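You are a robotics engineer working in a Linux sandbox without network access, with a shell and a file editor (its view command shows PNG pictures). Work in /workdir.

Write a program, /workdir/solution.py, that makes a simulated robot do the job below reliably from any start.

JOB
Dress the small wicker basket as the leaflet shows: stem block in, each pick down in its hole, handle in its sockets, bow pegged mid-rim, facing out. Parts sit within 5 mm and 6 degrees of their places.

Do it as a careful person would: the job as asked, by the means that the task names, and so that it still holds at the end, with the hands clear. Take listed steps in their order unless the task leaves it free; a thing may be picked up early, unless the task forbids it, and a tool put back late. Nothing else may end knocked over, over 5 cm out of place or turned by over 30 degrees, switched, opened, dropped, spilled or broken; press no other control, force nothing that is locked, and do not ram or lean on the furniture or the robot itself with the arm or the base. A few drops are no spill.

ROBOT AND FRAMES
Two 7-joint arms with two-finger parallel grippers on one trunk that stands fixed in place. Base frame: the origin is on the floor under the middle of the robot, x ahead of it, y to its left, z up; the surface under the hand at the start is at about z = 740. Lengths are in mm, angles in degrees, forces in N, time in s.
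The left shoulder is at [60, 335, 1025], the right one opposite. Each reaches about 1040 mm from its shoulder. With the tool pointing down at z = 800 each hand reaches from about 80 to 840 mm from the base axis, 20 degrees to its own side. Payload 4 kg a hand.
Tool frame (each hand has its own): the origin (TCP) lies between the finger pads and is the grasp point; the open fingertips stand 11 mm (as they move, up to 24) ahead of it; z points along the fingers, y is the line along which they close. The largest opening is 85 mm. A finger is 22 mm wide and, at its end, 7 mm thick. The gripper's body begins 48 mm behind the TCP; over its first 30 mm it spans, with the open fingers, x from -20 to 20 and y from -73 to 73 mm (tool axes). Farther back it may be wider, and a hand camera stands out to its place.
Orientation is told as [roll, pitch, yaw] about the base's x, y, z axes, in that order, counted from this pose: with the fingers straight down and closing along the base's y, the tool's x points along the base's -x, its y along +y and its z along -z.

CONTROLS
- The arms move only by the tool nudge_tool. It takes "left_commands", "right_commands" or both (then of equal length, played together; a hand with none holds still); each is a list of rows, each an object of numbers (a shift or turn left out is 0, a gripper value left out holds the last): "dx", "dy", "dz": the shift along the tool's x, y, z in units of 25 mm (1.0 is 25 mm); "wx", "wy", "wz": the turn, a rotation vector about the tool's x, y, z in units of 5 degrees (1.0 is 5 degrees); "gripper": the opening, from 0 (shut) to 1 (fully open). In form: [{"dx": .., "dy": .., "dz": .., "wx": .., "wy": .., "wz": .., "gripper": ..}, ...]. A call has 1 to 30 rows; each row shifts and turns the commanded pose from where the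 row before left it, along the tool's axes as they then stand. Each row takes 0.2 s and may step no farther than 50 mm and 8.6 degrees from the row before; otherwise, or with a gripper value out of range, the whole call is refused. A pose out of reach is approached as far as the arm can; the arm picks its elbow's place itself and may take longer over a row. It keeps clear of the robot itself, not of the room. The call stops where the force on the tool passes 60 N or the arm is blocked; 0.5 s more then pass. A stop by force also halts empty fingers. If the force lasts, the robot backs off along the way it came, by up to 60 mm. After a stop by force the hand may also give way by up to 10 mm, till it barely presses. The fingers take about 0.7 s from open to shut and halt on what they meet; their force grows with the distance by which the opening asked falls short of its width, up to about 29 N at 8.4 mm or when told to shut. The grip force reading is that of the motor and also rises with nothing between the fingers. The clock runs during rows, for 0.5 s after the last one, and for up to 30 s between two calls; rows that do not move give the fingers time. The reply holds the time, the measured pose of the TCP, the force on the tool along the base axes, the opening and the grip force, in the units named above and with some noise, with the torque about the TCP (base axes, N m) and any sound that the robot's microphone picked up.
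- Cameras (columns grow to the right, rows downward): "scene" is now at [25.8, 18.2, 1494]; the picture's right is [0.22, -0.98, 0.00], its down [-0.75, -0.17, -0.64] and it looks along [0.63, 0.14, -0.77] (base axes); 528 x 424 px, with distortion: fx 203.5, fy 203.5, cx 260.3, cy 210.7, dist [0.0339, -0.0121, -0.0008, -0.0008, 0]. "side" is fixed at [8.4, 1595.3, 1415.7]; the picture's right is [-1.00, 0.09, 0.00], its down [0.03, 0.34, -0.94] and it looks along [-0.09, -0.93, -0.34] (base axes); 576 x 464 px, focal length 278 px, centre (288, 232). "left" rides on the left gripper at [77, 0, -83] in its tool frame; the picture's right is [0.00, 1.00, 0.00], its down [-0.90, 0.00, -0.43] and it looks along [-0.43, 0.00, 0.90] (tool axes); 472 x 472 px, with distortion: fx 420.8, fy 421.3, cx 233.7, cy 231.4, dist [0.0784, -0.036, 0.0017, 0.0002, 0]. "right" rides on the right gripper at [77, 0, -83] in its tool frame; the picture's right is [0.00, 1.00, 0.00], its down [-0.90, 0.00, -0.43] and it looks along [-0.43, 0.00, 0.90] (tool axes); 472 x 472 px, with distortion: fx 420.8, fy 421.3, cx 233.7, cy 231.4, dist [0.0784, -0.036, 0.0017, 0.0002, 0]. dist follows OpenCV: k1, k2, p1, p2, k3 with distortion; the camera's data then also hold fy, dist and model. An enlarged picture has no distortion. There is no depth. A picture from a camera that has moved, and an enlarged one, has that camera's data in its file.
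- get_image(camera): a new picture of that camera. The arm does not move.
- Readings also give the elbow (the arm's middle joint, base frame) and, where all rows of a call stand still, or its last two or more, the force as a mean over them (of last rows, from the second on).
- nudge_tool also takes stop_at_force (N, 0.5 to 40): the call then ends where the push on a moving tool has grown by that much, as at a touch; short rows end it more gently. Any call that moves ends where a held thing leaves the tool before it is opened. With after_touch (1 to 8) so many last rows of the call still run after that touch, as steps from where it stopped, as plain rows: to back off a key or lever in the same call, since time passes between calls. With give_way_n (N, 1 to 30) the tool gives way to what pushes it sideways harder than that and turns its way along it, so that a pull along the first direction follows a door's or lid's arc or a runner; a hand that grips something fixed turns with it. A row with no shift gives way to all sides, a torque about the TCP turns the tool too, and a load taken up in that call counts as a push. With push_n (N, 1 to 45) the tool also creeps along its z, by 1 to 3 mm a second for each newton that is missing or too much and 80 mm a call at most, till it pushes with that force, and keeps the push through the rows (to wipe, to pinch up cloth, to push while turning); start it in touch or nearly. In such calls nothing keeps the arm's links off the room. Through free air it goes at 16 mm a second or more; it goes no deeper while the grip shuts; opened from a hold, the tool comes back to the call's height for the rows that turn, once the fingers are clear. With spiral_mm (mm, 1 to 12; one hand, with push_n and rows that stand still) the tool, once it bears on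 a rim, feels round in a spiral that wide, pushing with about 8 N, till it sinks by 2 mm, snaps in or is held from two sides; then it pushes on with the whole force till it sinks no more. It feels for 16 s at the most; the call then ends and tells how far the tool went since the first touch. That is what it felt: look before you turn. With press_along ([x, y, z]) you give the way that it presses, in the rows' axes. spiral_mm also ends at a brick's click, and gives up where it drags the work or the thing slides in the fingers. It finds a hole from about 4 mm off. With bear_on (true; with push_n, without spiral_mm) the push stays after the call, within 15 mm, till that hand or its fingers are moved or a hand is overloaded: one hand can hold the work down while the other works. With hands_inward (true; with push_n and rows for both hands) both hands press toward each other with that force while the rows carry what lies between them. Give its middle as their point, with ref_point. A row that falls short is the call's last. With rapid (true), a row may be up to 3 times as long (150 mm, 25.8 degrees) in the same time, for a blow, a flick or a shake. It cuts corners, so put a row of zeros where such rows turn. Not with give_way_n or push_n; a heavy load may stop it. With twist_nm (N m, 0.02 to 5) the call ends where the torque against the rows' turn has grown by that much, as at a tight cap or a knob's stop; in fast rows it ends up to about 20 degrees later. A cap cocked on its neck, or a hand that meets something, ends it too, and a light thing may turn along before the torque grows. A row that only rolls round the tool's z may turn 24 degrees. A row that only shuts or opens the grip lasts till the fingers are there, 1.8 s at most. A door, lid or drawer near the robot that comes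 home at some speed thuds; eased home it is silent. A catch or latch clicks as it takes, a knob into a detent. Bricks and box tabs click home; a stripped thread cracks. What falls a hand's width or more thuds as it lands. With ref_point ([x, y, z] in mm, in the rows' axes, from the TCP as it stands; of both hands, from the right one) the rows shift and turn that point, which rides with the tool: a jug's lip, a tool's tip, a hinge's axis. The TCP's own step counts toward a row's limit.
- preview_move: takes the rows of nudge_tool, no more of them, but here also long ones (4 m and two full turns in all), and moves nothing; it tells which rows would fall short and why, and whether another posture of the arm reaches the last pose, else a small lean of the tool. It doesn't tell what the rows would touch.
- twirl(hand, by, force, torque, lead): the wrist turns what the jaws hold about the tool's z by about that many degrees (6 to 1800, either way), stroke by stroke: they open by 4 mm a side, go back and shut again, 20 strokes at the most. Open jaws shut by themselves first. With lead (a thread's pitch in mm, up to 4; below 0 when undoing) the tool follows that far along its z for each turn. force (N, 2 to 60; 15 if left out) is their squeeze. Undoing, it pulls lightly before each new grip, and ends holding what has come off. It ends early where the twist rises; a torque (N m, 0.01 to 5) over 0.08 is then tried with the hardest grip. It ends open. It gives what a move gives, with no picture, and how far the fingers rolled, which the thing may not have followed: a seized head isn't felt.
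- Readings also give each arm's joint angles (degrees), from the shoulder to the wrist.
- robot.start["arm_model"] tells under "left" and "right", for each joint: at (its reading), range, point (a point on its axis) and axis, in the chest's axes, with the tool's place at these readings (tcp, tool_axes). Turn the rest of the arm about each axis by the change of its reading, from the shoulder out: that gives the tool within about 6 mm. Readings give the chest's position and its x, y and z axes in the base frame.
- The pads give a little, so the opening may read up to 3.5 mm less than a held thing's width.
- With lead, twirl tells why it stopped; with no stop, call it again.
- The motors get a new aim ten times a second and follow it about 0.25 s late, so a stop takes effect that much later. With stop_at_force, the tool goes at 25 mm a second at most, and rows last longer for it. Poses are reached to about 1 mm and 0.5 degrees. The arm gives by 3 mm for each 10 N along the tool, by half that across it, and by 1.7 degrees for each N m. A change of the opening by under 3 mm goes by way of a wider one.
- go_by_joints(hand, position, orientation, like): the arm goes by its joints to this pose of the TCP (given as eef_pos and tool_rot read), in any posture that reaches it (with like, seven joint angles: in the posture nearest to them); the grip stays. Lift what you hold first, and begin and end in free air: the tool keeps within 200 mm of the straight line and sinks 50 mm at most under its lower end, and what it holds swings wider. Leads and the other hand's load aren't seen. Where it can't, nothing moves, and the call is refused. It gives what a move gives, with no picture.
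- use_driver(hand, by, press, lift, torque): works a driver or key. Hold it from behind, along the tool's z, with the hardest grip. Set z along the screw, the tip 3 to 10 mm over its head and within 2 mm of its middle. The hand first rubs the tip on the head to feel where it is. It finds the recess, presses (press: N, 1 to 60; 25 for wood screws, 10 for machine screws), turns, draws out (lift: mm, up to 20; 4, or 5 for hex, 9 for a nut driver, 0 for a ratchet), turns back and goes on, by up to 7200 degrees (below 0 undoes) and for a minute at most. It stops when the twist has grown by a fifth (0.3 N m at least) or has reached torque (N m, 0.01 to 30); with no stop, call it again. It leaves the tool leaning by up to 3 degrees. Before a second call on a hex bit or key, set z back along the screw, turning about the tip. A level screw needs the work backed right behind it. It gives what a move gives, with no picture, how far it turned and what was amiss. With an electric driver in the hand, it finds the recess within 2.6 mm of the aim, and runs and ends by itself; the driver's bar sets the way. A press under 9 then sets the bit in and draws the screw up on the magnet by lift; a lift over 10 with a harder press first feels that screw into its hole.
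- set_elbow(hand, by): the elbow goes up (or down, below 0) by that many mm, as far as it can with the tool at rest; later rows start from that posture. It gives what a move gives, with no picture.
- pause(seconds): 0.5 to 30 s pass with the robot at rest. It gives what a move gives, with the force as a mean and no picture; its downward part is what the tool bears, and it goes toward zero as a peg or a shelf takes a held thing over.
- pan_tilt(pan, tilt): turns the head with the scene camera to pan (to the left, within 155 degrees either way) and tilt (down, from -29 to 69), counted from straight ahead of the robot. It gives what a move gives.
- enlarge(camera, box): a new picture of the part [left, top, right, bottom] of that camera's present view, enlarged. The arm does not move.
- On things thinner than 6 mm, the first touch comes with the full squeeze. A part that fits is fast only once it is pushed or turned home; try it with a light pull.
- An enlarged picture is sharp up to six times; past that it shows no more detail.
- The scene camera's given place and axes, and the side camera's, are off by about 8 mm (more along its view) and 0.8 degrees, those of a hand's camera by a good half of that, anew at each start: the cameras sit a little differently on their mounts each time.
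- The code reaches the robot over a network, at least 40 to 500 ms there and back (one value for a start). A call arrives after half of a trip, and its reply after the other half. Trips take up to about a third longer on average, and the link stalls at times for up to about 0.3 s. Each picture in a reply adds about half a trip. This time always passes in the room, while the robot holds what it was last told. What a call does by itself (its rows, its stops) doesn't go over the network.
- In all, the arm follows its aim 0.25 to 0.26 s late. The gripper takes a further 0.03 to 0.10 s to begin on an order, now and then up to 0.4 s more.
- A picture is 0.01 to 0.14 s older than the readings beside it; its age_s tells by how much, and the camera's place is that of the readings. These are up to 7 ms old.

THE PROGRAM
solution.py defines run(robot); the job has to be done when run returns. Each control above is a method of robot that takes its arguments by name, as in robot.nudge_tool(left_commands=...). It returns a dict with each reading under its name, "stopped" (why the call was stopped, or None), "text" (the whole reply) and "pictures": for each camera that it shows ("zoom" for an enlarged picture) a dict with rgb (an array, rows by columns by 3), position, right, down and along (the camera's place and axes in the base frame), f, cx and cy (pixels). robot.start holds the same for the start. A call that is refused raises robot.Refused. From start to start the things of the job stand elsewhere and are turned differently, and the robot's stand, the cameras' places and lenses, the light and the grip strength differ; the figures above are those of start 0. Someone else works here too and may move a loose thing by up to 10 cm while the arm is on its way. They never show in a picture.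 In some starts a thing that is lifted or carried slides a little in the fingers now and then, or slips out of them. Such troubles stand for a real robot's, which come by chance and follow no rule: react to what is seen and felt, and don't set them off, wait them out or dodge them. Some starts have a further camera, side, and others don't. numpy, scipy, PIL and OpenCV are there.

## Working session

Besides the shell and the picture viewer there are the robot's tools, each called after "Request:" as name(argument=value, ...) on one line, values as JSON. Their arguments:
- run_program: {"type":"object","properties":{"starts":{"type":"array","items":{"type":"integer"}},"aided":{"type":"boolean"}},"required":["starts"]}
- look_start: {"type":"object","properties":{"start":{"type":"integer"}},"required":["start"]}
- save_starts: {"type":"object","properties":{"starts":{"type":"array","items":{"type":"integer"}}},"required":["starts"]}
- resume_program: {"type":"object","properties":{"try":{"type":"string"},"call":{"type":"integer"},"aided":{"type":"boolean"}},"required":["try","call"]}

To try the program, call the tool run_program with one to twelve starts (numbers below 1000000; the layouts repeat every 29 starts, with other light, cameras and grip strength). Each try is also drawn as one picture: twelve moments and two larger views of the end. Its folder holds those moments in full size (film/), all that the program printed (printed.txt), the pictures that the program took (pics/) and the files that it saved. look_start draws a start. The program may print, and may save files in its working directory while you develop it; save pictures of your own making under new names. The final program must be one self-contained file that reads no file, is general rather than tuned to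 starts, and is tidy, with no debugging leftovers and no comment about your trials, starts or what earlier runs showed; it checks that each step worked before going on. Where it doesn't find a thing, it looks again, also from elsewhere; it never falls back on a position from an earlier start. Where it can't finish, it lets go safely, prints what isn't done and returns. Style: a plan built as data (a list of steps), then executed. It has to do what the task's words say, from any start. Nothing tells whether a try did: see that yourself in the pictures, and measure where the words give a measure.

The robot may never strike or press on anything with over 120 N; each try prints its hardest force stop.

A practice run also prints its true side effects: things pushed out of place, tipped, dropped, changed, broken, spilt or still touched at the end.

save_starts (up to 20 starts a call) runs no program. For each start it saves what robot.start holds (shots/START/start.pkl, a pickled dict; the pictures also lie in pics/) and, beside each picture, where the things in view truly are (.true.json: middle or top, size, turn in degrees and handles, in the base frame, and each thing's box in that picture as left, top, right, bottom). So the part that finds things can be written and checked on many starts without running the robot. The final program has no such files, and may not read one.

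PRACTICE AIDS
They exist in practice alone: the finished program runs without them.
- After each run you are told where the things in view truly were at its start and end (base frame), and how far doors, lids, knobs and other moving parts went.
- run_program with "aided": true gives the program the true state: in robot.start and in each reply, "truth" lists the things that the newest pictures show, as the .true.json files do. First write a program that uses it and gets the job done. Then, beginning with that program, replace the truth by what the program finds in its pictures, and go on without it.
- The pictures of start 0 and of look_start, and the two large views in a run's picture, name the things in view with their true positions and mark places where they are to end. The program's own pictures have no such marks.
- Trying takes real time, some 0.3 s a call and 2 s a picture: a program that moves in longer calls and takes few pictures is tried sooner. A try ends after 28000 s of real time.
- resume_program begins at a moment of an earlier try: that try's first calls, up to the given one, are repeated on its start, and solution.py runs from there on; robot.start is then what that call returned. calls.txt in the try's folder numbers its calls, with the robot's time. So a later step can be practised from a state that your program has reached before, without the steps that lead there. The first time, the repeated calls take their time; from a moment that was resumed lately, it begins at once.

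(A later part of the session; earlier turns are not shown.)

```bash
cd /workdir && cat src/e_room.py src/g_plan.py
```

```text
# ---------------------------------------------------------------- keeping clear

def fingertip(opening):
    """How far the fingertips stand ahead of the TCP."""
    return np.interp(opening, [35, 56, 70, 85], [24, 20, 16, 11])


@cache
def hand_boxes(opening):
    """The hand as boxes in the tool frame: their middles and half sizes."""
    inner, tip = opening / 2, fingertip(opening)
    finger = [(-11, 11, inner, inner + 6.5, tip - 7, tip), (-11, 11, inner, inner + 13, tip - 39, tip - 7),
              (-20, 20, inner, inner + 32, tip - 70, tip - 41)]
    spans = finger + [(x0, x1, -y1, -y0, z0, z1) for x0, x1, y0, y1, z0, z1 in finger] + [
        (-20, 20, -68, 68, -95, -48), (-38, 38, -38, 38, -130, -95), (-55, -30, -20, 20, -125, -80),
        (35, 100, -15, 15, -118, -80), (-45, 82, -52, 52, -165, -130), (-46, 46, -46, 46, -350, -165)]
    spans = np.reshape(spans, (-1, 3, 2))
    return spans.mean(2), (spans[..., 1] - spans[..., 0]) / 2


def table_gap(pose, opening):
    middles, halves = hand_boxes(opening)
    return (pose[2, 3] + middles @ pose[2, :3] - halves @ np.abs(pose[2, :3])).min() - TABLE


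def hand_gap(pose, opening, obstacles):
    """The least distance from the hand to some balls."""
    middles, halves = hand_boxes(opening)
    local = (obstacles[:, :3] - pose[:3, 3]) @ pose[:3, :3]
    near = (np.abs(local[:, 0]) < 135) & (np.abs(local[:, 1]) < 105) & (local[:, 2] < 62)
    beyond = np.abs(local[near, None] - middles) - halves
    return (norm(beyond.clip(0)) + beyond.max(2).clip(max=0) - obstacles[near, 3:]).min(initial=20)


def ball_gap(first, second):
    low, high = first[:, :3].min(0) - 55, first[:, :3].max(0) + 55
    second = second[np.all((second[:, :3] > low) & (second[:, :3] < high), 1)]
    return (cdist(first[:, :3], second[:, :3]) - first[:, 3:] - second[:, 3]).min(initial=20)


def gap_at(arm, pose, obstacles):
    """The least distance from the hand, and what it holds, to the obstacles and the table."""
    opening = round(arm.width)
    gap = min(hand_gap(pose, opening, obstacles), table_gap(pose, opening))
    if arm.held is None:
        return gap
    load = arm.held.balls(pose @ arm.hold)
    return min(gap, ball_gap(load, obstacles), (load[:, 2] - load[:, 3]).min() - TABLE)


def poses_along(path, pitch=12):
    for first, second in zip(path, path[1:]):
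        count = int((norm(second[:3, 3] - first[:3, 3]) + 2.5 * norm(turn_between(first, second))) / pitch) + 1
        for share in np.arange(1, count + 1) / count:
            yield between(first, second, share)


def detours(arm, start, goal):
    """Ways from one pose to another, as lists of poses, the shortest first."""
    middle = between(start, goal, 0.5)
    facing = heading(middle[:3, 3] - arm.shoulder)
    middles = [middle] + [pose_of(middle[:3, 3], leaning(facing, tilt)) for tilt in (20, 0, 40)]
    asides = [np.zeros(3)] + [level(angle) * size for size in (60, 130) for angle in range(0, 360, 45)]
    options = [(0, [goal])]
    for rise, aside, (rank, middle) in itertools.product((0, 35, 70, 120, 180), asides, enumerate(middles)):
        top = max(start[2, 3], goal[2, 3]) + rise
        path = [shifted(pose, UP * (top - pose[2, 3])) for pose in (start, shifted(middle, aside), goal)]
        cost = 1 + rise + norm(aside) + 90 * min(rank, 1) + rank
        options += [(cost, path + [goal]), (cost + 60, [path[0], path[1], goal]),
                    (cost + 60, path[1:] + [goal]), (cost + 100, [path[1], goal])]
    return [path for _, path in sorted(options, key=lambda option: option[0])]


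def route(arm, goal, obstacles):
    """Waypoints to a pose that keep the hand and its load clear and in reach."""
    start = arm.aim
    ends = [(pose[:3, 3], gap_at(arm, pose, obstacles)) for pose in (start, goal)]

    def passable(path, margin, slope, least_reach):
        if min(map(arm.reach, path)) < least_reach:
            return False
        for pose in poses_along([start] + path):
            needed = min(margin, *(gap - 1.5 + slope * norm(pose[:3, 3] - place) for place, gap in ends))
            if arm.reach(pose) < least_reach or gap_at(arm, pose, obstacles) < needed:
                return False
        return True

    paths = detours(arm, start, goal)
    for margin, slope, least_reach in ((14, 0.12, 8), (7, 0.03, -8), (3, -0.03, -12)):
        least_reach = min(least_reach, arm.reach(start) - 3, arm.reach(goal) - 3)
        for path in paths:
            if passable(path, margin, slope, least_reach):
                return path
        note("route loosened")
    raise OutOfReach(f"no free way for the {arm.name} hand")


def aloft(arm, pose):
    """The pose raised high over the things, and drawn in as far as the arm needs for that."""
    pose = shifted(pose, UP * max(0, (1190 if arm.held else 1130) - pose[2, 3]))
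    inward = unit(at_height(arm.shoulder - pose[:3, 3], 0))
    return max((shifted(pose, inward * distance) for distance in (0, 40, -40, 80, -80, 130)),
               key=lambda option: min(arm.reach(option), 15))


def way_out(thing, obstacles):
    """The direction in which a thing is best drawn out from among the others."""
    axis = thing.pose[:3, 2]
    ways = [UP] + [way for way in (unit(UP + axis), axis) if way[2] > 0.3 and tilt_of(thing.pose) > 5]
    return max(ways, key=lambda way: sum(
        min(3, ball_gap(thing.balls(shifted(thing.pose, way * distance)), obstacles))
        for distance in range(5, 70, 8)))


# ---------------------------------------------------------------- choosing poses

@dataclass(eq=False)
class Pinch:
    """A way to hold a thing, in the thing's frame. A `straight` one is entered along the fingers."""
    tool: np.ndarray
    point: np.ndarray
    width: float
    cost: float
    room: float = 16
    straight: bool = False


@dataclass(eq=False)
class Move:
    """A thing's way in one hand to a seat on a base, or without a base to a place on the table.

    `drop` is the height over the seat at which it is let go; the hand comes and leaves by `ways`.
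    """
    arm: Arm
    thing: Thing
    pinch: Pinch
    base: Thing
    seat: np.ndarray
    drop: float
    ways: tuple
    misses: int = 0

    @property
    def goal(self):
        return self.base.pose @ self.seat if self.base else self.seat


# The height and width that are pinched, how far ahead of the TCP, and the hand's headings.
ALL_ROUND = tuple(range(-100, 101, 10))
GRIPS = {
    "block": (42, 56, 14, (-90, 90)), "handle": (HANDLE_TOP, 14, 10, (0, 180)),
    "bow": (KNOB, 17, 16, range(-40, 41, 10)),
    "willow": (180, 40, 12, ALL_ROUND), "eucalyptus": (149, 36, 14, ALL_ROUND),
    "berry": (138, 33, 15, ALL_ROUND), "cotton": (132, 33, 15, ALL_ROUND), "star": (151, 38, 15, (0, 180)),
}
DROPS = {"block": range(20, 46, 2), "handle": (0,), "bow": (0,), **dict.fromkeys(LENGTHS, range(0, 25, 3))}


def ahead_for(depth, tilt):
    """How far ahead of the TCP a point lies when tilted fingers reach this deep past it."""
    return fingertip(0) - (depth - 11 * np.sin(np.radians(abs(tilt)))) / np.cos(np.radians(tilt))


@cache
def upright_pinches(kind):
    height, width, ahead, headings = GRIPS[kind]
    sways = range(-40, 41, 10) if kind == "handle" else (0,)
    pinches = []
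    for toward, tilt, sway in itertools.product(headings, range(0, 51, 5), sways):
        axes = spin(level(toward) * sway) @ leaning(toward, tilt)
        cost = 0.05 * abs(tilt - 10) + 0.15 * abs(sway)
        if kind == "bow":
            ahead, cost = ahead_for(12 if abs(toward) <= 10 else 9, tilt), cost + 0.03 * abs(toward)
        pinches.append(Pinch(pose_of(UP * height - axes[:, 2] * ahead, axes), UP * height, width, cost,
                             10 if kind == "block" else 16))
    return pinches


@cache
def fallen_pinches(kind):
    """Pinches from all sides, on a pick's head or on its stem."""
    height, width, ahead, _ = GRIPS[kind]
    pinches = []
    for toward in range(0, 360, 15):
        for tilt in range(-60, 61, 10) if kind != "star" else ():
            axes = leaning(toward, tilt)
            pinches.append(Pinch(pose_of(UP * height - axes[:, 2] * ahead, axes), UP * height, width + 2,
                                 2 + 0.05 * abs(tilt), 20))
        for up, tilt, side, depth in itertools.product(range(15, height - 20, 10), range(40, 141, 10),
                                                       (1, -1), (12, 7, 3.5)):
            axes = leaning(toward, tilt * side)
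            tool = pose_of(UP * up - axes[:, 2] * ahead_for(depth, 90 - tilt), axes)
            if hand_gap(tool, STEM, HEADS[kind]) > 5:
                pinches.append(Pinch(tool, UP * up, STEM,
                                     5 - depth / 3 + 0.03 * (height - up) + 0.03 * abs(tilt - 50), 18, True))
    return pinches


def hand_way(pose, opening, straight, obstacles):
    """The gap that the hand keeps on its better way to or from a pose, and that way."""
    ways = [-pose[:3, 2]] if straight else [UP, -pose[:3, 2]]
    gaps = []
    for way in ways:
        gaps.append(min(hand_gap(shifted(pose, way * distance), opening, obstacles)
                        for distance in (0, 15, 35, 60)))
        if gaps[-1] > 3:
            break
    return max(gaps), ways[np.argmax(gaps)]


def ending(arms, tool, pinch, drops, obstacles):
    """How a pinch can end at a tool pose: (score, each arm's reach, drop, the way out), or None."""
    if tool[2, 2] > -0.3:
        return None
    reaches = [min(60, *(arm.reach(shifted(tool, UP * rise)) for rise in (0, 60, 115))) for arm in arms]
    if max(reaches) < 0 or hand_gap(shifted(tool, UP * max(drops)), pinch.width + 6, obstacles) < -1:
        return None
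    options = []
    for drop in drops:
        pose = shifted(tool, UP * drop)
        gap = min(table_gap(pose, pinch.width), hand_gap(pose, pinch.width, obstacles),
                  hand_gap(pose, pinch.width + 6, obstacles))
        if gap > -1:
            free, way = hand_way(pose, pinch.width + 6, pinch.straight, obstacles)
            gap = min(gap, free, hand_gap(shifted(pose, UP * 25), pinch.width, obstacles))
        if gap > -1:
            options.append((1.5 * min(gap, 3) - 0.4 * drop, reaches, drop, way))
        if gap > 3:
            break
    return max(options, key=lambda option: option[0], default=None)


def plan_move(arms, thing, pinches, base, seats, obstacles):
    """The best way to take a thing so that it can go to one of the seats, or None."""
    best, best_score, endings = None, -np.inf, {}
    for pinch in sorted(pinches, key=lambda pinch: pinch.cost):
        start, opening = thing.pose @ pinch.tool, pinch.width + pinch.room
        if start[2, 2] > -0.45 or 16.7 - pinch.cost < best_score or table_gap(start, pinch.width) < 0.3:
            continue
        reaches = [min(arm.reach(start), arm.reach(shifted(start, UP * 70))) for arm in arms]
        if max(reaches) < 0 or hand_gap(start, opening, obstacles) < 0.5:
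            continue
        gap, way = hand_way(start, opening, pinch.straight, obstacles)
        if gap < 0.5:
            continue
        for seat in seats:
            tool = (base.pose @ seat if base else seat) @ pinch.tool
            key = (pinch.width, (tool.round(2) + 0.0).tobytes())
            if key not in endings:
                endings[key] = ending(arms, tool, pinch, DROPS[thing.kind], obstacles)
            if endings[key]:
                score, there, drop, way_back = endings[key]
                both = np.minimum(reaches, there)
                score += 0.5 * min(gap, 10) + 0.12 * both.max() - pinch.cost
                if both.max() >= 0 and score > best_score:
                    best = Move(arms[both.argmax()], thing, pinch, base, seat, drop, (way, way_back))
                    best_score = score
    return best


def plan_look(arm, point, distance, toward, lean, obstacles):
    """A pose from which the hand's camera looks at a point: straight down, turned by the vector `lean`."""
    wanted, options = spin(lean) @ -UP, []
    for share, swing, tip in itertools.product((1, 0.7, 0.4, 0) if any(lean) else (0,),
                                               range(-90, 91, 15), range(-40, 41, 10)):
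        axes = spin(np.multiply(lean, share)) @ leaning(toward + swing, CAMERA_DOWN_TILT + tip)
        off = np.degrees(np.arccos(np.clip(axes @ CAMERA_ALONG @ wanted, -1, 1)))
        options += [(abs(swing) / 3 + 2.5 * off + abs(extra) / 3, axes, extra) for extra in (0, 40, -30, 90, 140)]
    for _, axes, extra in sorted(options, key=lambda option: option[0]):
        pose = viewing(point, distance + extra, axes)
        if arm.reach(pose) > 20 and gap_at(arm, pose, obstacles) > 15:
            return pose
    raise OutOfReach(f"the {arm.name} camera cannot be brought over {np.round(point)}")


def fingertip_at(point, axes):
    """The tool pose at which the middle of the shut fingers' end is at a point."""
    return pose_of(point - axes[:, 2] * fingertip(0), axes)


def plan_touch(arm, point, obstacles):
    """A pose at which the shut fingers' end lies on a point."""
    options = []
    for toward, tilt in itertools.product(range(-90, 91, 15), range(0, 46, 5)):
        axes = leaning(toward, tilt)
        pose = fingertip_at(point + axes[:, 0] * min(tilt, 7), axes)
        reach = min(arm.reach(shifted(pose, UP * rise)) for rise in (0, 70))
        gap = min(hand_gap(shifted(pose, UP * rise), 0, obstacles) for rise in (-4, 25))
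        turn = norm(turn_between(arm.aim, pose))
        if reach > 0 and gap > 0:
            options.append((min(gap, 8) + 0.1 * min(reach, 30) - 0.15 * tilt - 0.02 * turn, pose))
    if not options:
        raise OutOfReach(f"the fingers cannot be brought to {np.round(point)}")
    return max(options, key=lambda option: option[0])[1]


def plan_hook(arm, block, obstacles):
    """A pose at which the shut fingers reach just behind the block's back edge."""
    options = []
    for along, tilt in itertools.product(range(-100, 101, 25), range(0, 41, 10)):
        axes = leaning(0, tilt)
        edge = [BLOCK[0] / 2 + 2.5 + tilt / 7, along, BLOCK[2] - 8]
        pose = block.pose @ fingertip_at(edge + axes[:, 0] * 11, axes)
        gap = min(hand_gap(shifted(pose, UP * rise), 0, obstacles) for rise in (0, 20, 45))
        options.append((min(gap, 3) + 0.3 * min(arm.reach(pose), 10) - 0.04 * abs(along), pose))
    return max(options, key=lambda option: option[0])[1]


def plan_showing(arm, tip, length, spots, backdrop, obstacles):
    """Up to three poses that show a held rod to the head camera from different sides."""
    rod = tip + UP * np.linspace(-12, length, 6)[:, None]

    def shown(pose):
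        if arm.reach(pose) < 15:
            return False
        points = placed(pose @ arm.hold, rod)
        side = np.cross(unit(points[-1] - points[0]), unit(backdrop.place - points[0]))
        around = points[:, None] + unit(side) * np.arange(-20, 21, 4)[:, None]
        if norm(side) < 0.4 or not backdrop.shows(around).all() or backdrop.wood(around).mean() > 0.06:
            return False
        sights = points[[1, -1], None] + unit(backdrop.place - points[0]) * np.arange(20, 420, 15)[:, None]
        return hand_gap(pose, round(arm.width), balls(sights, 0)) > 6 and gap_at(arm, pose, obstacles) > 12

    upright = inverse(arm.hold)[:3, :3]
    best = (-1, [])
    for spot in spots:
        facing = heading(spot - (arm.shoulder + backdrop.place) / 2)
        poses = {}
        for swing, share in itertools.product(range(-90, 91, 15), (0.3, 0, 0.65, 1, -0.4)):
            toward = facing + swing
            tilted = spin(UP * (toward - heading(upright[:, 1]) - 90)) @ upright
            axes = between(pose_of(spot, leaning(toward, 0)), pose_of(spot, tilted), share)[:3, :3]
            pose = pose_of(spot - axes @ placed(arm.hold, tip), axes)
            if swing not in poses and shown(pose):
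                poses[swing] = pose
        for first, last in itertools.combinations(sorted(poses), 2):
            middle = min(poses, key=lambda swing: abs(2 * swing - first - last))
            score = min(last - first, 120) - 0.1 * (abs(first) + abs(last)) - 0.2 * abs(2 * middle - first - last)
            if score > best[0]:
                best = (score, [poses[swing] for swing in sorted({first, middle, last})])
        if best[0] > 100:
            break
    if best[0] < 35:
        raise Trouble(f"the {arm.held.kind} cannot be shown to the head camera")
    return sorted((best[1], best[1][::-1]), key=lambda poses: norm(turn_between(arm.aim, poses[0])))[0]


# ---------------------------------------------------------------- the plan

ATTEMPTS = 7
TIME_LIMIT = 2200
PICK_ORDER = (2, 3, 1, 4, 0, 5, 7, 10, 6, 11, 9, 8)


@dataclass
class Step:
    """The steps after a `vital` one cannot be taken without it."""
    name: str
    action: callable
    arguments: tuple = ()
    vital: bool = True


PLAN = [
    Step("getting ready", Job.get_ready),
    Step("finding the stem block", Job.calibrate),
    Step("finding the first rack", Job.find_rack),
    Step("finding the second rack", Job.find_rack),
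    Step("finding the handle", Job.find_handle),
    Step("finding the bow", Job.find_bow),
    Step("finding the basket", Job.find_basket),
    Step("stem block in", Job.seat_block),
    *[Step(f"{LEAFLET[number]} pick in hole {number + 1}", Job.plant, (number,), vital=False)
      for number in PICK_ORDER],
    Step("all picks down in their holes", Job.check_picks, vital=False),
    Step("handle in its sockets", Job.fit_handle, vital=False),
    Step("bow pegged mid-rim", Job.peg_bow, vital=False),
]


def carry_out(job, name, action, arguments=(), attempts=ATTEMPTS):
    """Tries an action until it works, and tells whether it did."""
    for attempt in range(attempts):
        try:
            if attempt:
                with suppress(Trouble):
                    job.back_off()
            action(job, *arguments)
            return True
        except Trouble as trouble:
            print(f"{name}: {trouble}")
            note("TROUBLE", trouble)
            if job.rig.reading["time_s"] > TIME_LIMIT:
                break
    return False


def run(robot):
    job, undone = Job(robot), list(PLAN)
    for step in PLAN:
        if carry_out(job, step.name, step.action, step.arguments):
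            undone.remove(step)
        elif not carry_out(job, "letting go", Job.let_go) or step.vital or job.rig.reading["time_s"] > TIME_LIMIT:
            break
    carry_out(job, "clearing the hands", Job.park_both)
    print("Not done: " + "; ".join(step.name for step in undone) if undone else "The basket is dressed.")
```

```bash
cd /workdir && sed -n 1,370p src/f_job.py
```

```text
# ---------------------------------------------------------------- moving about and looking

class Room:
    """The robot and the things that it knows of."""

    def __init__(self, robot):
        self.rig = Rig(robot)
        self.arms = self.rig.arms
        self.things = []

    def add(self, kind, pose, support=None):
        self.things.append(Thing(kind, pose, pose, support))
        return self.things[-1]

    def relocate(self, thing, pose):
        """Notes a thing's new pose; what stands in it goes along."""
        change = pose @ inverse(thing.pose)
        thing.pose = pose
        for other in self.things:
            if other.support is thing:
                self.relocate(other, change @ other.pose)

    def standing_things(self, *ignored):
        ignored += tuple(arm.held for arm in self.arms)
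        return [thing for thing in self.things if not thing.lost and thing not in ignored]

    def obstacles(self, *ignored):
        return np.vstack([np.zeros((0, 4))] + [thing.balls() for thing in self.standing_things(*ignored)])

    def on_table(self, points):
        """Whether points lie over the stretch of table that the racks mark out."""
        corners = np.vstack([placed(thing.pose, OUTLINES["rack"][0]) for thing in self.things
                             if thing.kind == "rack"])[:, :2]
        return np.all((points[..., :2] > corners.min(0) - 12) & (points[..., :2] < corners.max(0) + 12))

    def nearest_arm(self, point):
        return min(self.arms, key=lambda arm: norm(arm.shoulder - point))

    def go(self, arm, pose):
        """Moves a hand along a free way or, failing that, high over everything by its joints."""
        path, step = None, 30 if arm.held else 45
        if not arm.twisted:
            with suppress(OutOfReach):
                path = route(arm, pose, self.obstacles())
        if path is None:
            note("by joints", arm.name, arm.read("joint angles"))
            with suppress(OutOfReach):
                arm.move(*route(arm, aloft(arm, arm.aim), self.obstacles()), step=step)
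            if gap_at(arm, arm.aim, self.obstacles()) < 15:
                raise OutOfReach(f"the {arm.name} hand has no room to turn")
            arm.joints_to(aloft(arm, pose), EASY_POSTURE)
            path = route(arm, pose, self.obstacles())
        arm.move(*path, step=step)

    def park(self, arm):
        if norm(arm.aim[:3, 3] - arm.rest[:3, 3]) > 20 or arm.twisted:
            self.go(arm, arm.rest)
            arm.lift_elbow()

    def park_both(self):
        for arm in self.arms:
            self.park(arm)

    def travel(self, arm, pose):
        for other in self.arms:
            if other is not arm:
                self.park(other)
        self.go(arm, pose)

    def approach(self, arm, pose):
        self.travel(arm, pose)
        arm.settle(pose, tolerance=2.5)

    def look(self, arm, point, distance, toward, lean=(0, 0, 0)):
        self.travel(arm, plan_look(arm, point, distance, toward, lean, self.obstacles()))
        if arm.held is None:
            arm.lift_elbow()
            if arm.opening < FULL_OPENING:
                arm.grip(FULL_OPENING)
        return arm.view()

    def look_round(self, point, distance):
        """Views of a point from as many sides as can be reached."""
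        arm, views = self.nearest_arm(point), []
        for lean in ((0, 0, 0), (26, 0, 0), (0, 22, 0), (-26, 0, 0), (0, -26, 0)):
            with suppress(OutOfReach):
                views.append(self.look(arm, point, distance, heading(point - arm.shoulder) / 2, lean))
        return views

    def get_ready(self):
        for arm in self.arms:
            arm.move(shifted(arm.aim, UP * max(0, arm.rest[2, 3] - 20 - arm.aim[2, 3])))
        for arm in self.arms:
            arm.joints_to(arm.rest, EASY_POSTURE)


# ---------------------------------------------------------------- finding the things

# The swing and tilt of the hand, the camera's distance, and the place looked at beside the block's middle.
CALIBRATION_VIEWS = [(0, 25, 330, 0, 0), (-55, 25, 330, 50, 30), (55, 25, 330, -40, -30),
                     (25, 48, 340, 0, 0), (-25, 5, 340, 0, 0), (0, 25, 440, 70, -50)]
LOOK_DISTANCES = {"rack": 420, "holder": 450, "stand": 370, "basket": 340}
SEARCH_PLACES = [np.array([x, y, TABLE + 40]) for x, ys in ((470, (-300, -20, 260, 520)), (680, (420, 130, -160)))
                 for y in ys]


class Finder(Room):
    def __init__(self, robot):
        super().__init__(robot)
        self.block = self.basket = self.handle = self.bow = None
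        self.survey = []

    def take_survey(self):
        """Pictures of the whole work area from the head."""
        self.park_both()
        (near, far), (right, left) = WORK_AREA
        edges = np.linspace(right, left, 4)
        self.survey = [self.rig.scene_view([(near, y, TABLE) for y in sides]
                                           + [(far, y, TABLE + 110) for y in sides]).picture
                       for sides in zip(edges, edges[1:])]

    def rough_poses(self, kind, *ignored):
        """Places where a thing may be: by the head's pictures, by new ones, and by the hands' cameras."""
        taken = [thing.pose[:3, 3] for thing in self.standing_things(*ignored) if thing.kind in MARKS]
        for fresh in (False, True) if self.survey else (True,):
            if fresh:
                self.take_survey()
            views = [View(picture, self.arms[0].scene_mount) for picture in self.survey]
            yield from candidates(views, kind, 2, taken=taken)
        for place in SEARCH_PLACES:
            with suppress(Trouble):
                views.append(self.look(self.nearest_arm(place), place, 540, 0))
        yield from candidates(views[len(self.survey):], kind, 4, taken=taken)

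    def search_block(self):
        """Finds the block anywhere on the table; gives the arm that saw it and its pose."""
        self.survey = []
        for rough in self.rough_poses("block", self.block):
            arm = self.nearest_arm(rough[:3, 3])
            with suppress(Trouble):
                view = self.look(arm, placed(rough, UP * BLOCK[2]), 360, yaw_of(rough))
                pose, count = fit_block(rough, block_holes(view, rough, 50, 8), 6)
                if count >= 8:
                    return arm, pose
        raise Trouble("the stem block is not to be seen")

    def calibrate(self):
        """Finds the block and learns on its holes how the cameras really sit."""
        first, pose = self.search_block()
        for arm in sorted(self.arms, key=lambda arm: arm is not first):
            pose = self.calibrate_arm(arm, pose)
        self.block = self.add("block", standing(*pose[:2, 3], TABLE, yaw_of(pose)))

    def calibrate_arm(self, arm, block):
        def sighting(view):
            holes = block_holes(view, block, 30, 3)
            if fit_block(block, holes, 7)[1] < max(5, len(holes)):
                return []
            return [(view.picture, list(holes), view.project(list(holes.values())))]

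        sightings = []
        top = placed(block, UP * BLOCK[2])
        facing = heading(top - arm.shoulder) / 2
        for swing, tilt, distance, x, y in CALIBRATION_VIEWS:
            poses = [viewing(top + [x, y, 0], distance,
                             leaning(facing + swing * share - arm.side * turn, tilt + lean))
                     for lean in (0, 10, -10) for share, turn in ((1, 0), (1, 20), (0.5, 20), (0, 30))]
            poses = [shifted(pose, UP * max(0, TABLE + 255 - pose[2, 3])) for pose in poses]
            for pose in [pose for pose in poses if arm.reach(pose) > 10][:3]:
                with suppress(Trouble):
                    self.travel(arm, pose)
                    sightings += sighting(arm.view())
                    break
        if len(sightings) < 4:
            raise Trouble("too few views of the block's holes")
        mount, block, scatter = fit_mount(block, sightings, np.array([5, 5, 5, .5, .5, .5, 50, 50, 3, 10]))
        note("calibrated", arm.name, len(sightings), mount, block[:3, 3], yaw_of(block), scatter)
        if scatter > 0.6:
            raise Trouble("the views of the block do not agree")
        arm.mount = mount
        self.park(arm)
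        sightings = sighting(self.rig.scene_view(placed(block, rectangle(BLOCK, 25)[0])))
        if not sightings:
            raise Trouble("the head camera does not show the block's holes")
        arm.scene_mount = fit_mount(block, sightings, np.array([8, 8, 14, .8, .8, .8] + [0.01] * 4))[0]
        return block

    def outline_pose(self, arm, kind, rough, point=None):
        """Looks down on a thing's rough place and fits its outline: the pose and the view, or None."""
        outline = OUTLINES[kind]
        for slant in (0, 15):
            point = placed(rough, UP * outline[0][0, 2]) if point is None or slant else point
            view = self.look(arm, point, LOOK_DISTANCES[kind], wrap(yaw_of(rough), 180), (0, -slant, 0))
            pose, share = fit_outline(view, rough, outline)
            note(kind, pose[:3, 3], yaw_of(pose), share)
            if share > 0.42 and norm(pose[:2, 3] - rough[:2, 3]) < 15:
                return pose, view
            rough = candidates([view], kind, 1, [(middle - 130, middle + 130) for middle in rough[:2, 3]])[0]
        return None

    def search(self, kind, *ignored):
        """Finds a thing anywhere on the table by its outline; gives its pose and a view of it."""
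        for rough in self.rough_poses(kind, *ignored):
            with suppress(Trouble):
                found = self.outline_pose(self.nearest_arm(rough[:3, 3]), kind, rough)
                if found and all(norm(thing.pose[:2, 3] - found[0][:2, 3]) > 55
                                 for thing in self.standing_things(*ignored) if thing.kind == kind):
                    return found
        raise Trouble(f"the {kind} is not to be seen")

    def find_rack(self):
        pose, view = self.search("rack")
        feet = [pose @ pose_of(foot) for foot in RACK_FEET]
        shares = np.array([list(head_shares(view, foot).values()) for foot in feet])
        note("heads", [list(LENGTHS)[i][:3] for i in shares.argmax(1)], shares.max(1))
        if shares.max(1).min() < 0.6:
            views = [view] + self.look_round(placed(pose, UP * 100), 360)
            shares = np.mean([[list(head_shares(view, foot).values()) for foot in feet] for view in views], 0)
        if np.sum(shares.max(1) > 0.4) < 4:
            raise Trouble("the rack's picks are not to be seen")
        rack = self.add("rack", pose)
        for foot, share in zip(feet, shares):
            if share.max() > 0.3:
                self.add(list(LENGTHS)[share.argmax()], foot, rack)

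    def find_handle(self):
        holder = self.add("holder", self.search("holder")[0])
        self.handle = self.add("handle", holder.pose @ HANDLE_IN_HOLDER, holder)

    def find_bow(self):
        stand = self.add("stand", self.search("stand")[0])
        self.bow = self.add("bow", stand.pose @ BOW_ON_STAND, stand)

    def find_basket(self):
        self.basket = self.add("basket", self.search("basket")[0])

    def locate_basket(self, arm, point=None):
        """Notes where the basket, and all that is in it, stands now; gives a view of it."""
        found = self.outline_pose(arm, "basket", self.basket.pose, point)
        if not found and arm.held is None:
            self.survey = []
            found = self.outline_pose(arm, "basket", self.search("basket", self.basket, self.block)[0])
        if not found:
            raise Trouble("the basket is not to be seen")
        self.relocate(self.basket, found[0])
        return found[1]

    def locate_block(self, arm):
        """Notes where the block lies now, on the table or in the basket."""
        block, seat = self.block, self.basket.pose @ BLOCK_SEAT
        for _ in range(3):
            last = standing(*block.pose[:2, 3], TABLE, yaw_of(block.pose))
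            view = self.look(arm, placed(last, UP * BLOCK[2]), 380, yaw_of(last))
            options = [(last, 12, 4, None), (last, 115, 36, None)]
            if norm(last[:2, 3] - seat[:2, 3]) < 60:
                options.insert(0, (seat, 25, 8, self.basket))
            fits = [(*fit_block(rough, block_holes(view, rough, reach, swing), 2), support)
                    for rough, reach, swing, support in options]
            pose, count, support = max(fits, key=lambda fit: fit[1] + 1.5 * (fit[2] is not None))
            note("block", pose[:3, 3], yaw_of(pose), [fit[1] for fit in fits])
            if count < 6:
                break
            block.pose = pose
            if count > 10 or support and count > 8:
                block.support, block.lost = support, False
                return
        block.lost = True
        block.pose = self.search_block()[1]
        raise Trouble("the stem block was not where it had been")

    def locate_hole(self, arm, number):
        """Shifts the block's noted pose so that this hole is where the hand's camera sees it."""
        block = self.block
        view = self.locate_basket(arm, placed(block.pose, BLOCK_HOLES[number] * [1, 0.7, 1]))
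        holes = block_holes(view, block.pose, 5, 0, [index for index in range(12) if index not in self.planted])
        shifts = {index: hole - placed(block.pose, BLOCK_HOLES[index]) for index, hole in holes.items()}
        note("hole", number, len(holes), shifts.get(number))
        if number in shifts or len(shifts) > 1:
            self.relocate(block, shifted(block.pose, shifts.get(number, np.median(list(shifts.values()), 0))))

    def sights(self, thing, point, distance):
        return [Sight(view, thing.kind, self.standing_things(thing)) for view in self.look_round(point, distance)]

    def find_fallen(self, thing, *places):
        """Looks for a lost thing: round where it was last, then all over the table.

        It may stand in one of the places, each a base and a seat on it, or still where it was at first.
        """
        middle = SHAPES[thing.kind][:, :3].mean(0)
        last = at_height(placed(thing.pose, middle), TABLE + 50)
        self.locate_basket(self.nearest_arm(last))
        places = [(thing.home, None)] + [(base.pose @ seat, base) for base, seat in places]
        for point in [last] + sorted(SEARCH_PLACES, key=lambda place: norm(place - last))[:5]:
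            sights = self.sights(thing, point, 470)
            found = [place for place in places if is_at(sights, thing.kind, place[0])]
            if not found:
                score, pose = find_pick(sights, thing.kind, point, self.obstacles(thing))
                note("likeness", score)
                if score > 0.35:
                    point = placed(pose, middle)
                    sights += self.sights(thing, point, 340)
                    score, pose = find_pick(sights, thing.kind, point, self.obstacles(thing))
                    note("found", thing.kind, score, pose is not None and (placed(pose, middle), tilt_of(pose)))
                    found = [place for place in places if is_at(sights, thing.kind, place[0])]
                    found += [(pose, None)] * int(score > 0.42)
            if found:
                thing.pose, thing.support, thing.lost = *found[0], False
                return
        raise Trouble(f"the {thing.kind} is not to be seen")


# ---------------------------------------------------------------- handling

# What goes into holes: the rods' tips, their radius, the length that shows, and the holes' depth.
RODS = {"handle": (np.array([(HANDLE_SPAN, 0, 0), (-HANDLE_SPAN, 0, 0)]), 4.5, 26, SOCKET_DEPTH),
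        **dict.fromkeys(LENGTHS, (np.zeros((1, 3)), STEM / 2, 75, HOLE_DEPTH))}
HOVER = 112


class Hands(Finder):
    def __init__(self, robot):
        super().__init__(robot)
        self.move = None
        self.backdrop = None

    def holding(self):
        return self.move is not None and self.move.arm.held is not None

    def take(self, move):
        arm, thing, pinch = move.arm, move.thing, move.pinch
        tool = thing.pose @ pinch.tool
        over = shifted(tool, move.ways[0] * 60)
        note("take", thing.kind, arm.name, "az", heading(pinch.tool[:3, 1]) + 90, "tilt", 180 - tilt_of(pinch.tool),
             "at", pinch.point[2], "drop", move.drop, "base", move.base and move.base.kind)
        arm.grip(pinch.width + pinch.room)
        self.approach(arm, over)
        if thing is self.block and fit_block(thing.pose, block_holes(arm.view(), thing.pose, 2.5, 1))[1] < 4:
            raise Trouble("the stem block has been moved")
        tare = 0 if thing.at_home else arm.load()
        stopped = arm.feel(tool, 5) and norm(arm.pose[:3, 3] - tool[:3, 3]) > 5
        if not stopped:
            arm.settle(tool, tolerance=1.0)
            arm.grip(0)
        note("gripped", stopped, arm.width, arm.read("wrist_force"))
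        got = not stopped and max(1.5, 0.3 * pinch.width) < arm.width < pinch.width + 7
        lifted = shifted(tool, way_out(thing, self.obstacles(thing)) * 36)
        hold = inverse(arm.pose) @ thing.pose
        if got and not thing.at_home and thing is not self.block:
            got = not arm.feel(lifted, 4) and arm.load() - tare < 1.6
            note("load", arm.load() - tare)
            if not got:
                arm.feel(tool, 6)
        if not got:
            thing.lost = True
            arm.grip(pinch.width + pinch.room)
            arm.move(over, step=15)
            raise Trouble(f"the fingers did not get the {thing.kind}")
        arm.held, arm.hold, arm.held_width = thing, hold, arm.width
        self.move, thing.support = move, None
        arm.move(*poses_along([arm.aim, lifted], 10), shifted(lifted, UP * 34), step=18)

    def release(self, move):
        arm = move.arm
        move.thing.pose, move.thing.support, arm.held = move.goal, move.base, None
        arm.grip(move.pinch.width + 6)
        arm.wait(2)
        arm.move(shifted(arm.aim, move.ways[1] * 60), step=15)
```

```bash
cd /workdir && sed -n 371,722p src/f_job.py; cat dev/log.py
```

```text
    def lay_down(self, move):
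        tool = move.goal @ inverse(move.arm.hold)
        self.travel(move.arm, shifted(tool, UP * 50))
        move.arm.feel(shifted(tool, UP * move.drop), 3)
        move.thing.lost = True
        self.release(move)

    def table_places(self, thing, turns):
        """Free poses for a thing on the table before the basket, the roomiest first."""
        obstacles, options = self.obstacles(thing), []
        for turn, ahead, aside in itertools.product(turns, range(100, 241, 20), range(-90, 91, 30)):
            shape = thing.balls(pose_of(np.zeros(3), turn))
            place = placed(self.basket.pose, [-ahead, aside, 0]) - shape[:, :3].mean(0)
            pose = pose_of(at_height(place, TABLE + 1 - (shape[:, 2] - shape[:, 3]).min()), turn)
            shape = thing.balls(pose)
            if self.on_table(shape):
                gaps = cdist(shape[:, :2], obstacles[:, :2]) - shape[:, 3:] - obstacles[:, 3]
                options.append((min(gaps.min(), 60) - 0.05 * ahead - 0.02 * abs(aside), pose))
        return [pose for _, pose in sorted(options, key=lambda option: -option[0])]

    def choose_move(self, thing, base, seats):
        """A move to one of the seats or, for a fallen pick, to a place from which there is one."""
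        obstacles = self.obstacles(thing)
        rolls = [standing(0, 0, 0, yaw) for yaw in range(0, 360, 15)]

        def fallen_move(pick):
            if pick.kind == "star" and tilt_of(pick.pose) < 80:
                return None
            turns = rolls[::12] if pick.kind == "star" else rolls
            return plan_move(self.arms, pick, fallen_pinches(pick.kind), base,
                             [seats[0] @ turn for turn in turns], obstacles)

        if thing.at_home or thing.kind not in LENGTHS:
            move = plan_move(self.arms, thing, upright_pinches(thing.kind), base, seats, obstacles)
        else:
            move = fallen_move(thing)
            for toward in (-45, 45, -70, 70, -20, 20, -90, 90) if move is None else ():
                for place in self.table_places(thing, [lying(thing.kind, toward)])[:1]:
                    if fallen_move(Thing(thing.kind, place, thing.home)):
                        move = plan_move(self.arms, thing, fallen_pinches(thing.kind), None,
                                         [place @ roll for roll in rolls], obstacles)
                if move:
                    break
        if move is None:
            thing.lost = not thing.at_home
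            raise Trouble(f"no way to take the {thing.kind} and set it down")
        return move

    def get(self, thing, base, seats, aim):
        """Gets a thing into a hand so that it can go to one of its seats; `aim` looks at its place."""
        for _ in range(4):
            if not self.holding():
                if thing.lost:
                    self.find_fallen(thing)
                move = self.choose_move(thing, base, seats)
                if move.base:
                    aim(move.arm)
                self.take(move)
            if self.move.base:
                return self.move
            self.lay_down(self.move)
        raise Trouble(f"the {thing.kind} does not come to lie so that it can be set in")

    def measure_hold(self, move):
        """Shows a held thing's rods to the head camera and corrects its pose in the hand.

        Gives how far the tips were from where they had been thought to be.
        """
        arm, (tips, radius, length, _) = move.arm, RODS[move.thing.kind]
        spots = [placed(self.basket.pose, [-ahead, aside * arm.side, 30])
                 for aside in (40, 90, 0, -50) for ahead in (135, 160, 200)]
        backdrop = View(self.backdrop, arm.scene_mount)
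        before = placed(arm.hold, tips)
        for reach in (26, 45, 26):
            sightings = []
            for tip in tips:
                for pose in plan_showing(arm, tip, length, spots, backdrop, self.obstacles()):
                    self.travel(arm, pose)
                    arm.lift_elbow()
                    arm.wait()
                    thing = arm.pose @ arm.hold
                    view = self.rig.scene_view(placed(thing, [tip - UP * 50, tip + UP * (length + 30)]),
                                               arm.scene_mount)
                    view.cast = backdrop.cast
                    seen = find_rod(view, placed(thing, tip), thing[:3, 2], radius, length, reach)
                    if seen:
                        sightings.append((arm.pose, view.place, tip, seen))
            note("sightings", len(sightings))
            if len(sightings) >= 2 * len(tips):
                hold, misfit = fit_hold(arm.hold, move.pinch.point, sightings)
                note("hold", placed(inverse(arm.hold) @ hold, tips) - tips, misfit)
                arm.hold = hold
                if misfit < 0.7:
                    break
        else:
            raise Trouble(f"the held {move.thing.kind} cannot be measured")
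        return norm(placed(arm.hold, tips) - before).max()

    def insert(self, move, aim):
        """Lowers the held thing's rods into their holes, feels that they are in, and lets go.

        Gives the height over its seat at which it was let go.
        """
        arm, (tips, _, _, depth) = move.arm, RODS[move.thing.kind]
        offsets = [np.zeros(3)]
        if move.misses or not move.thing.at_home:
            if self.measure_hold(move) < 3 and move.misses:
                aim(arm)
                offsets += list(ring(3, range(0, 360, 60)))
        tool, points = move.goal @ inverse(arm.hold), placed(arm.hold, tips)
        self.travel(arm, shifted(tool, UP * HOVER))
        move.misses += 1
        inside = max(depth + 8, TABLE + RIM_TOP - 7 - move.goal[2, 3])
        for offset in offsets if not arm.feel(shifted(tool, UP * inside), 4) else ():
            arm.settle(shifted(tool, offset + UP * (depth + 5)), points)
            arm.feel(shifted(tool, offset + UP * (move.drop or -6)), 4, step=3)
            height = (placed(arm.pose, points) - placed(tool, points))[:, 2].mean()
            note("in", (placed(arm.pose, points) - placed(tool, points)).mean(0))
            if height < depth - 7:
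                across, along = self.basket.pose[:3, :2].T
                if arm.probe(3 * (across if abs(across @ unit(at_height(tool[:3, 1], 0))) > 0.9 else along)) < 0.1:
                    break
                self.release(move)
                return height
        arm.move(shifted(arm.aim, UP * (tool[2, 3] + HOVER - arm.aim[2, 3])), step=15)
        raise Trouble(f"the {move.thing.kind} missed its hole")

    def touch(self, arm, thing, top, force):
        """Presses on a thing's top with the shut fingers; gives how far over the point `top` it was met."""
        pose = plan_touch(arm, top, self.obstacles(thing))
        arm.grip(0)
        self.approach(arm, shifted(pose, UP * 32))
        met = arm.feel(shifted(pose, UP * -12), force, step=4)
        height = arm.pose[2, 3] - pose[2, 3] if met else -np.inf
        note("touch", height)
        arm.move(shifted(arm.aim, UP * 70), step=20)
        return height

    def press_home(self, arm, thing, height):
        """Feels that a thing that has been let go stands at its full depth, or else sees it."""
        top = placed(thing.pose, UP * height)
        above = self.touch(arm, thing, top, 5)
        if above > 3.5:
            above = self.touch(arm, thing, top, 12)
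        if above > 3.5 or above < -10 and not is_at(self.sights(thing, top, 360), thing.kind, thing.pose):
            thing.lost, thing.support = True, None
            raise Trouble(f"the {thing.kind} does not stand at its depth")

    def back_off(self):
        """After a trouble, raises each hand that is near to something."""
        for arm in self.arms:
            arm.aim = arm.pose
            poses = [shifted(arm.aim, UP * rise) for rise in range(0, 151, 15)]
            free = [pose for pose in poses if gap_at(arm, pose, self.obstacles()) > 12 and arm.reach(pose) > -10]
            if free and free[0] is not poses[0]:
                arm.move(free[0], step=15)

    def let_go(self):
        """Lays on the table what a hand still holds."""
        if self.holding():
            move = self.move
            self.back_off()
            turn = (move.arm.pose @ move.arm.hold)[:3, :3]
            places = [place for place in self.table_places(move.thing, [turn])
                      if move.arm.reach(place @ inverse(move.arm.hold)) > 0]
            if not places:
                raise Trouble(f"no room to lay the {move.thing.kind} down")
            move.base, move.seat, move.drop, move.ways = None, places[0], -8, (UP, UP)
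            self.lay_down(move)


# ---------------------------------------------------------------- the steps

class Job(Hands):
    def __init__(self, robot):
        super().__init__(robot)
        self.picks = {}
        self.planted = set()
        self.missing = []

    def free_block(self, arm):
        """Draws the block forward, so that the fingers have room behind it."""
        pull = self.block.pose[:3, 0] * -24
        if not self.on_table(self.block.pose[:3, 3] + pull):
            raise Trouble("the stem block cannot be drawn further forward")
        hook = plan_hook(arm, self.block, self.obstacles(self.block))
        arm.grip(0)
        self.approach(arm, shifted(hook, UP * 45))
        arm.feel(hook, 6)
        note("hook", arm.pose[:3, 3] - hook[:3, 3])
        arm.feel(shifted(arm.aim, pull), 15)
        arm.move(shifted(arm.aim, -pull / 6), shifted(arm.aim, UP * 90), step=15)

    def fetch_block(self):
        """Takes the block, unless it lies in the basket."""
        block = self.block
        arm = self.nearest_arm(self.basket.pose[:3, 3])
        for _ in range(4):
            self.locate_basket(arm)
            self.locate_block(arm)
            if block.support:
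                return
            move = plan_move(self.arms, block, upright_pinches("block"), self.basket, [BLOCK_SEAT],
                             self.obstacles(block))
            if move is None:
                self.free_block(arm)
            elif move.arm is arm:
                return self.take(move)
            else:
                arm = move.arm
        raise Trouble("the fingers find no room beside the stem block")

    def lower_block(self, move):
        arm = move.arm
        self.travel(arm, shifted(move.goal @ inverse(arm.hold), UP * 120))
        view = arm.view()
        seen = fit_held_block(view, arm.pose @ arm.hold)
        note("held block", seen is not None and (inverse(arm.pose @ arm.hold) @ seen)[:3, 3],
             seen is not None and turn_between(arm.pose @ arm.hold, seen))
        if seen is not None:
            arm.hold = inverse(arm.pose) @ seen
        pose, share = fit_outline(view, self.basket.pose, OUTLINES["basket"])
        note("hover", share, pose[:3, 3] - self.basket.pose[:3, 3])
        if move.misses or share < 0.25 or norm(pose[:3, 3] - self.basket.pose[:3, 3]) > 8:
            self.locate_basket(arm)
        move.misses += 1
        tool = move.goal @ inverse(arm.hold)
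        self.travel(arm, shifted(tool, UP * 116))
        arm.feel(shifted(tool, UP * move.drop), 5)
        if arm.pose[2, 3] - tool[2, 3] > move.drop + 10:
            raise Trouble("the stem block met the basket")
        arm.settle(arm.aim)
        self.release(move)

    def seat_block(self):
        block = self.block
        if not self.holding():
            self.fetch_block()
        if self.holding():
            self.lower_block(self.move)
        arm = self.nearest_arm(self.basket.pose[:3, 3])
        self.locate_basket(arm)
        self.locate_block(arm)
        corners = OUTLINES["block"][0]
        off = norm(placed(self.basket.pose @ BLOCK_SEAT, corners) - placed(block.pose, corners)).max()
        note("seated", off)
        if off > 6:
            raise Trouble("the stem block does not lie on the basket's floor")
        self.park_both()
        strip = [(x, y, 0) for x in (-290, 0) for y in (-200, 200)]
        self.backdrop = self.rig.scene_view(placed(self.basket.pose, strip)).picture

    def plant(self, number):
        seat = pose_of(BLOCK_HOLES[number] - UP * HOLE_DEPTH)
        goal = self.block.pose @ seat
        if number not in self.picks:
            free = [thing for thing in self.things
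                    if thing.kind == LEAFLET[number] and thing not in self.picks.values()]
            if not free:
                raise Trouble(f"no {LEAFLET[number]} pick is left")
            self.picks[number] = min(free, key=lambda thing: norm(thing.pose[:3, 3] - goal[:3, 3]))
        pick = self.picks[number]
        if pick.lost:
            self.find_fallen(pick, (self.block, seat))
        if pick.support is self.block:
            self.press_home(self.nearest_arm(goal[:3, 3]), pick, LENGTHS[pick.kind])
        else:
            def aim(arm):
                self.locate_hole(arm, number)

            move = self.get(pick, self.block, [seat], aim)
            if self.insert(move, aim) > 3.5:
                self.press_home(move.arm, pick, LENGTHS[pick.kind])
        self.planted.add(number)

    def check_picks(self):
        """Sees that each pick stands in its hole, and sets in again those that do not."""
        if not self.missing:
            view = self.locate_basket(self.nearest_arm(self.basket.pose[:3, 3]))
            for number in sorted(self.planted):
                pick = self.picks[number]
                note(pick.kind, head_shares(view, pick.pose)[pick.kind])
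                if head_shares(view, pick.pose)[pick.kind] < 0.25:
                    pick.lost, pick.support = True, None
                    self.missing.append(number)
        while self.missing:
            self.plant(self.missing[0])
            self.missing.pop(0)

    def fit_handle(self):
        handle, arm = self.handle, self.nearest_arm(self.basket.pose[:3, 3])
        if handle.lost:
            self.find_fallen(handle, *[(self.basket, seat) for seat in HANDLE_SEATS])
        if handle.support is not self.basket:
            move = self.get(handle, self.basket, HANDLE_SEATS, self.locate_basket)
            self.insert(move, self.locate_basket)
            arm = move.arm
        self.press_home(arm, handle, HANDLE_TOP + 7)

    def lower_bow(self, move):
        """Feels for the rim with the peg's slot and lets go where it has gone down over it."""
        arm, lowest = move.arm, (38, None)
        if move.misses:
            self.locate_basket(arm)
        move.misses += 1

        def lower(across, twist):
            tool = move.goal @ standing(across, 0, 0, twist) @ inverse(arm.hold)
            arm.move(shifted(arm.aim, UP * max(0, tool[2, 3] + 58 - arm.aim[2, 3])), step=15)
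            arm.settle(shifted(tool, UP * max(58, arm.aim[2, 3] - tool[2, 3] - 30)), tolerance=1.0)
            met = arm.feel(shifted(tool, UP * -7), 3, step=4)
            note("bow in", across, twist, met, arm.pose[:3, 3] - tool[:3, 3])
            return arm.pose[2, 3] - tool[2, 3] if met else np.inf

        self.travel(arm, shifted(move.goal @ inverse(arm.hold), UP * HOVER))
        for offset in ((0, 0), (-5, 0), (5, 0), (0, 12), (0, -12), (-10, 0), (10, 0)):
            height = lower(*offset)
            if height < 6:
                return self.release(move)
            lowest = min(lowest, (height, offset), key=lambda option: option[0])
        if lowest[1] is None or lower(*lowest[1]) > 38:
            raise Trouble("the bow's peg missed the rim")
        self.release(move)

    def peg_bow(self):
        """Pegs the bow, then takes its knob again and lays the peg's outer leg flat to the wall."""
        bow = self.bow
        if bow.lost:
            self.find_fallen(bow, (self.basket, BOW_SEAT))
        if bow.support is not self.basket:
            self.lower_bow(self.get(bow, self.basket, [BOW_SEAT], self.locate_basket))
        hanging, snug = (BOW_SEAT @ pose_of([across, 0, 0], spin([0, -lean, 0]))
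                         for across, lean in ((-0.5, 8), (3, 5)))
        bow.pose = self.basket.pose @ hanging
        move = plan_move([self.move.arm], bow, upright_pinches("bow"), self.basket, [snug], self.obstacles(bow))
        if move is None:
            raise Trouble("the bow's knob is out of reach")
        arm, tool = move.arm, bow.pose @ move.pinch.tool
        arm.grip(move.pinch.width + move.pinch.room)
        self.approach(arm, shifted(tool, UP * 40))
        stopped = arm.feel(tool, 4)
        if not stopped:
            arm.settle(tool)
            arm.grip(0)
        note("knob", stopped, arm.width)
        if stopped or abs(arm.width - move.pinch.width) > 2.5:
            arm.grip(move.pinch.width + move.pinch.room)
            bow.lost, bow.support = True, None
            raise Trouble("the bow's knob is not at its place")
        arm.settle(move.goal @ move.pinch.tool)
        self.release(move)
        arm.view()


import pickle, traceback, time, os
LOG=[]; TAG=['']; RIG=[None]; CALLS=[0]
OUT=open('out.txt','w'); JOINTS=open('joints.txt','w')
def note(*w):
    t=RIG[0].reading.get('time_s',0) if RIG[0] else 0
    print('%4.0f'%t,*[('%.2f'%x if isinstance(x,float) else str(x).replace('\n','')) for x in w],file=OUT,flush=True)
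_pic=Rig.picture
def _logged(self,camera,box=None):
    p=_pic(self,camera,box)
    LOG.append(dict(cam=camera,box=box,pic=p,pose={a.name:a.pose for a in self.arms},truth=self.reading.get('truth'),tag=TAG[0],t=self.reading.get('time_s'),
       mount={a.name:(a.mount.copy(),a.scene_mount.copy()) for a in self.arms},hold={a.name:(a.held.kind,a.hold.copy()) for a in self.arms if a.held},
       things=[(t.kind,t.pose.copy(),t.lost) for t in JOB[0].things] if JOB[0] else []))
    return p
Rig.picture=_logged
_call=Rig.call
JOB=[None]; VERBOSE=False
def _called(self,control,**k):
    RIG[0]=self; CALLS[0]+=1
    r=_call(self,control,**k)
    st=r.get('stopped')
    print(CALLS[0],'%.0f'%self.reading.get('time_s',0),control,*[np.round(self.reading[s+'_'+q]).astype(int).tolist() for s in ('left','right') for q in ('eef_pos','joint angles')],file=JOINTS,flush=True)
    if st and 'as much as was asked' not in st and 'left the tool' not in st: note('STOP',control,st)
    for key in r:
        if 'sound' in key or 'heard' in key: note('SOUND',key,r[key])
    return r
Rig.call=_called
def save(): pickle.dump(LOG,open('log.pkl','wb'))
def truth(rig,name): return [t for t in rig.reading.get('truth') or [] if name in t['name']]
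np.set_printoptions(precision=1,suppress=True,linewidth=170)

def _flat(o,memo):
    if id(o) in memo: return ('ref',id(o))
    if isinstance(o,(Job,Rig,Arm,Thing,View,Move,Pinch)):
        memo[id(o)]=1
        return ('obj',type(o).__name__,id(o),{k:_flat(v,memo) for k,v in vars(o).items() if k!='robot'})
    if isinstance(o,list): return ('list',[_flat(v,memo) for v in o])
    if isinstance(o,dict) and any(isinstance(v,(Thing,View)) for v in o.values()): return ('dict',{k:_flat(v,memo) for k,v in o.items()})
    if isinstance(o,dict): return ('val',{k:(dict(v) if isinstance(v,dict) else v) for k,v in o.items() if k!='pictures'})
    return ('val',o)
def _unflat(f,memo):
    if f[0]=='ref': return memo[f[1]]
    if f[0]=='obj':
        o=object.__new__(globals()[f[1]]); memo[f[2]]=o
        for k,v in f[3].items(): o.__dict__[k]=_unflat(v,memo)
        return o
    if f[0]=='list': return [_unflat(v,memo) for v in f[1]]
    if f[0]=='dict': return {k:_unflat(v,memo) for k,v in f[1].items()}
    return f[1]
def snapshot(job,index):
    pickle.dump((_flat(job,{}),CALLS[0]),open(f'state{index}.pkl','wb'))
def restore(robot,run,index):
    f,CALLS[0]=pickle.load(open(f'/workdir/runs/{run}/state{index}.pkl','rb'))
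    job=_unflat(f,{}); job.rig.robot=robot; job.rig.reading.update(robot.start)
    return job

_carry=carry_out; STEP=[0]
def carry_out(job,name,*a,**k):
    JOB[0]=job; TAG[0]=name; note('==',STEP[0],name,'call',CALLS[0],'pic',len(LOG)); snapshot(job,STEP[0]); STEP[0]+=1
    return _carry(job,name,*a,**k)
_run=run
def run(robot):
    try: _run(robot)
    except Exception: note('CRASH',traceback.format_exc()[-900:])
    if JOB[0]:
        j=JOB[0]
        try:
            j.rig.scene_view(placed(j.basket.pose,[(x,y,z) for x in (-90,60) for y in (-170,170) for z in (0,280)]))
            T=j.rig.reading.get('truth') or []
            note('END',[(t['name'].split()[-2][:4],t['tilt']) for t in T if t['tilt']>1])
        except Exception: pass
    save()

_ff=Finder.find_fallen; FALLS=[0]
def _find(self,thing,*places):
    a=len(LOG); last=thing.pose; FALLS[0]+=1
    known=[(t.kind,t.pose) for t in self.standing_things()]
    try: _ff(self,thing,*places)
    finally:
        name={'bow':'gingham'}.get(thing.kind,thing.kind)
        mids=[placed(p,SHAPES[k][:,:3].min(0)/2+SHAPES[k][:,:3].max(0)/2) for k,p in known if k==thing.kind]
        T=[t for e in LOG[a:] for t in e['truth'] or [] if name in t['name'] and all(norm(k-t['centre'])>9 for k in mids)][-1:]
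        est=placed(thing.pose,UP*LENGTHS.get(thing.kind,0)/2)
        note('FALLEN',thing.kind,'from',last[:3,3],[(t['centre'],t['tilt'],t['yaw']) for t in T],'est',not thing.lost and (est,round(tilt_of(thing.pose))),'pics',a)
        pickle.dump(dict(kind=thing.kind,last=last,truth=T,first=a,end=len(LOG),things=[(t.kind,t.pose) for t in self.standing_things(thing)]),open(f'fall{FALLS[0]:02}.pkl','wb'))
Finder.find_fallen=_find
```

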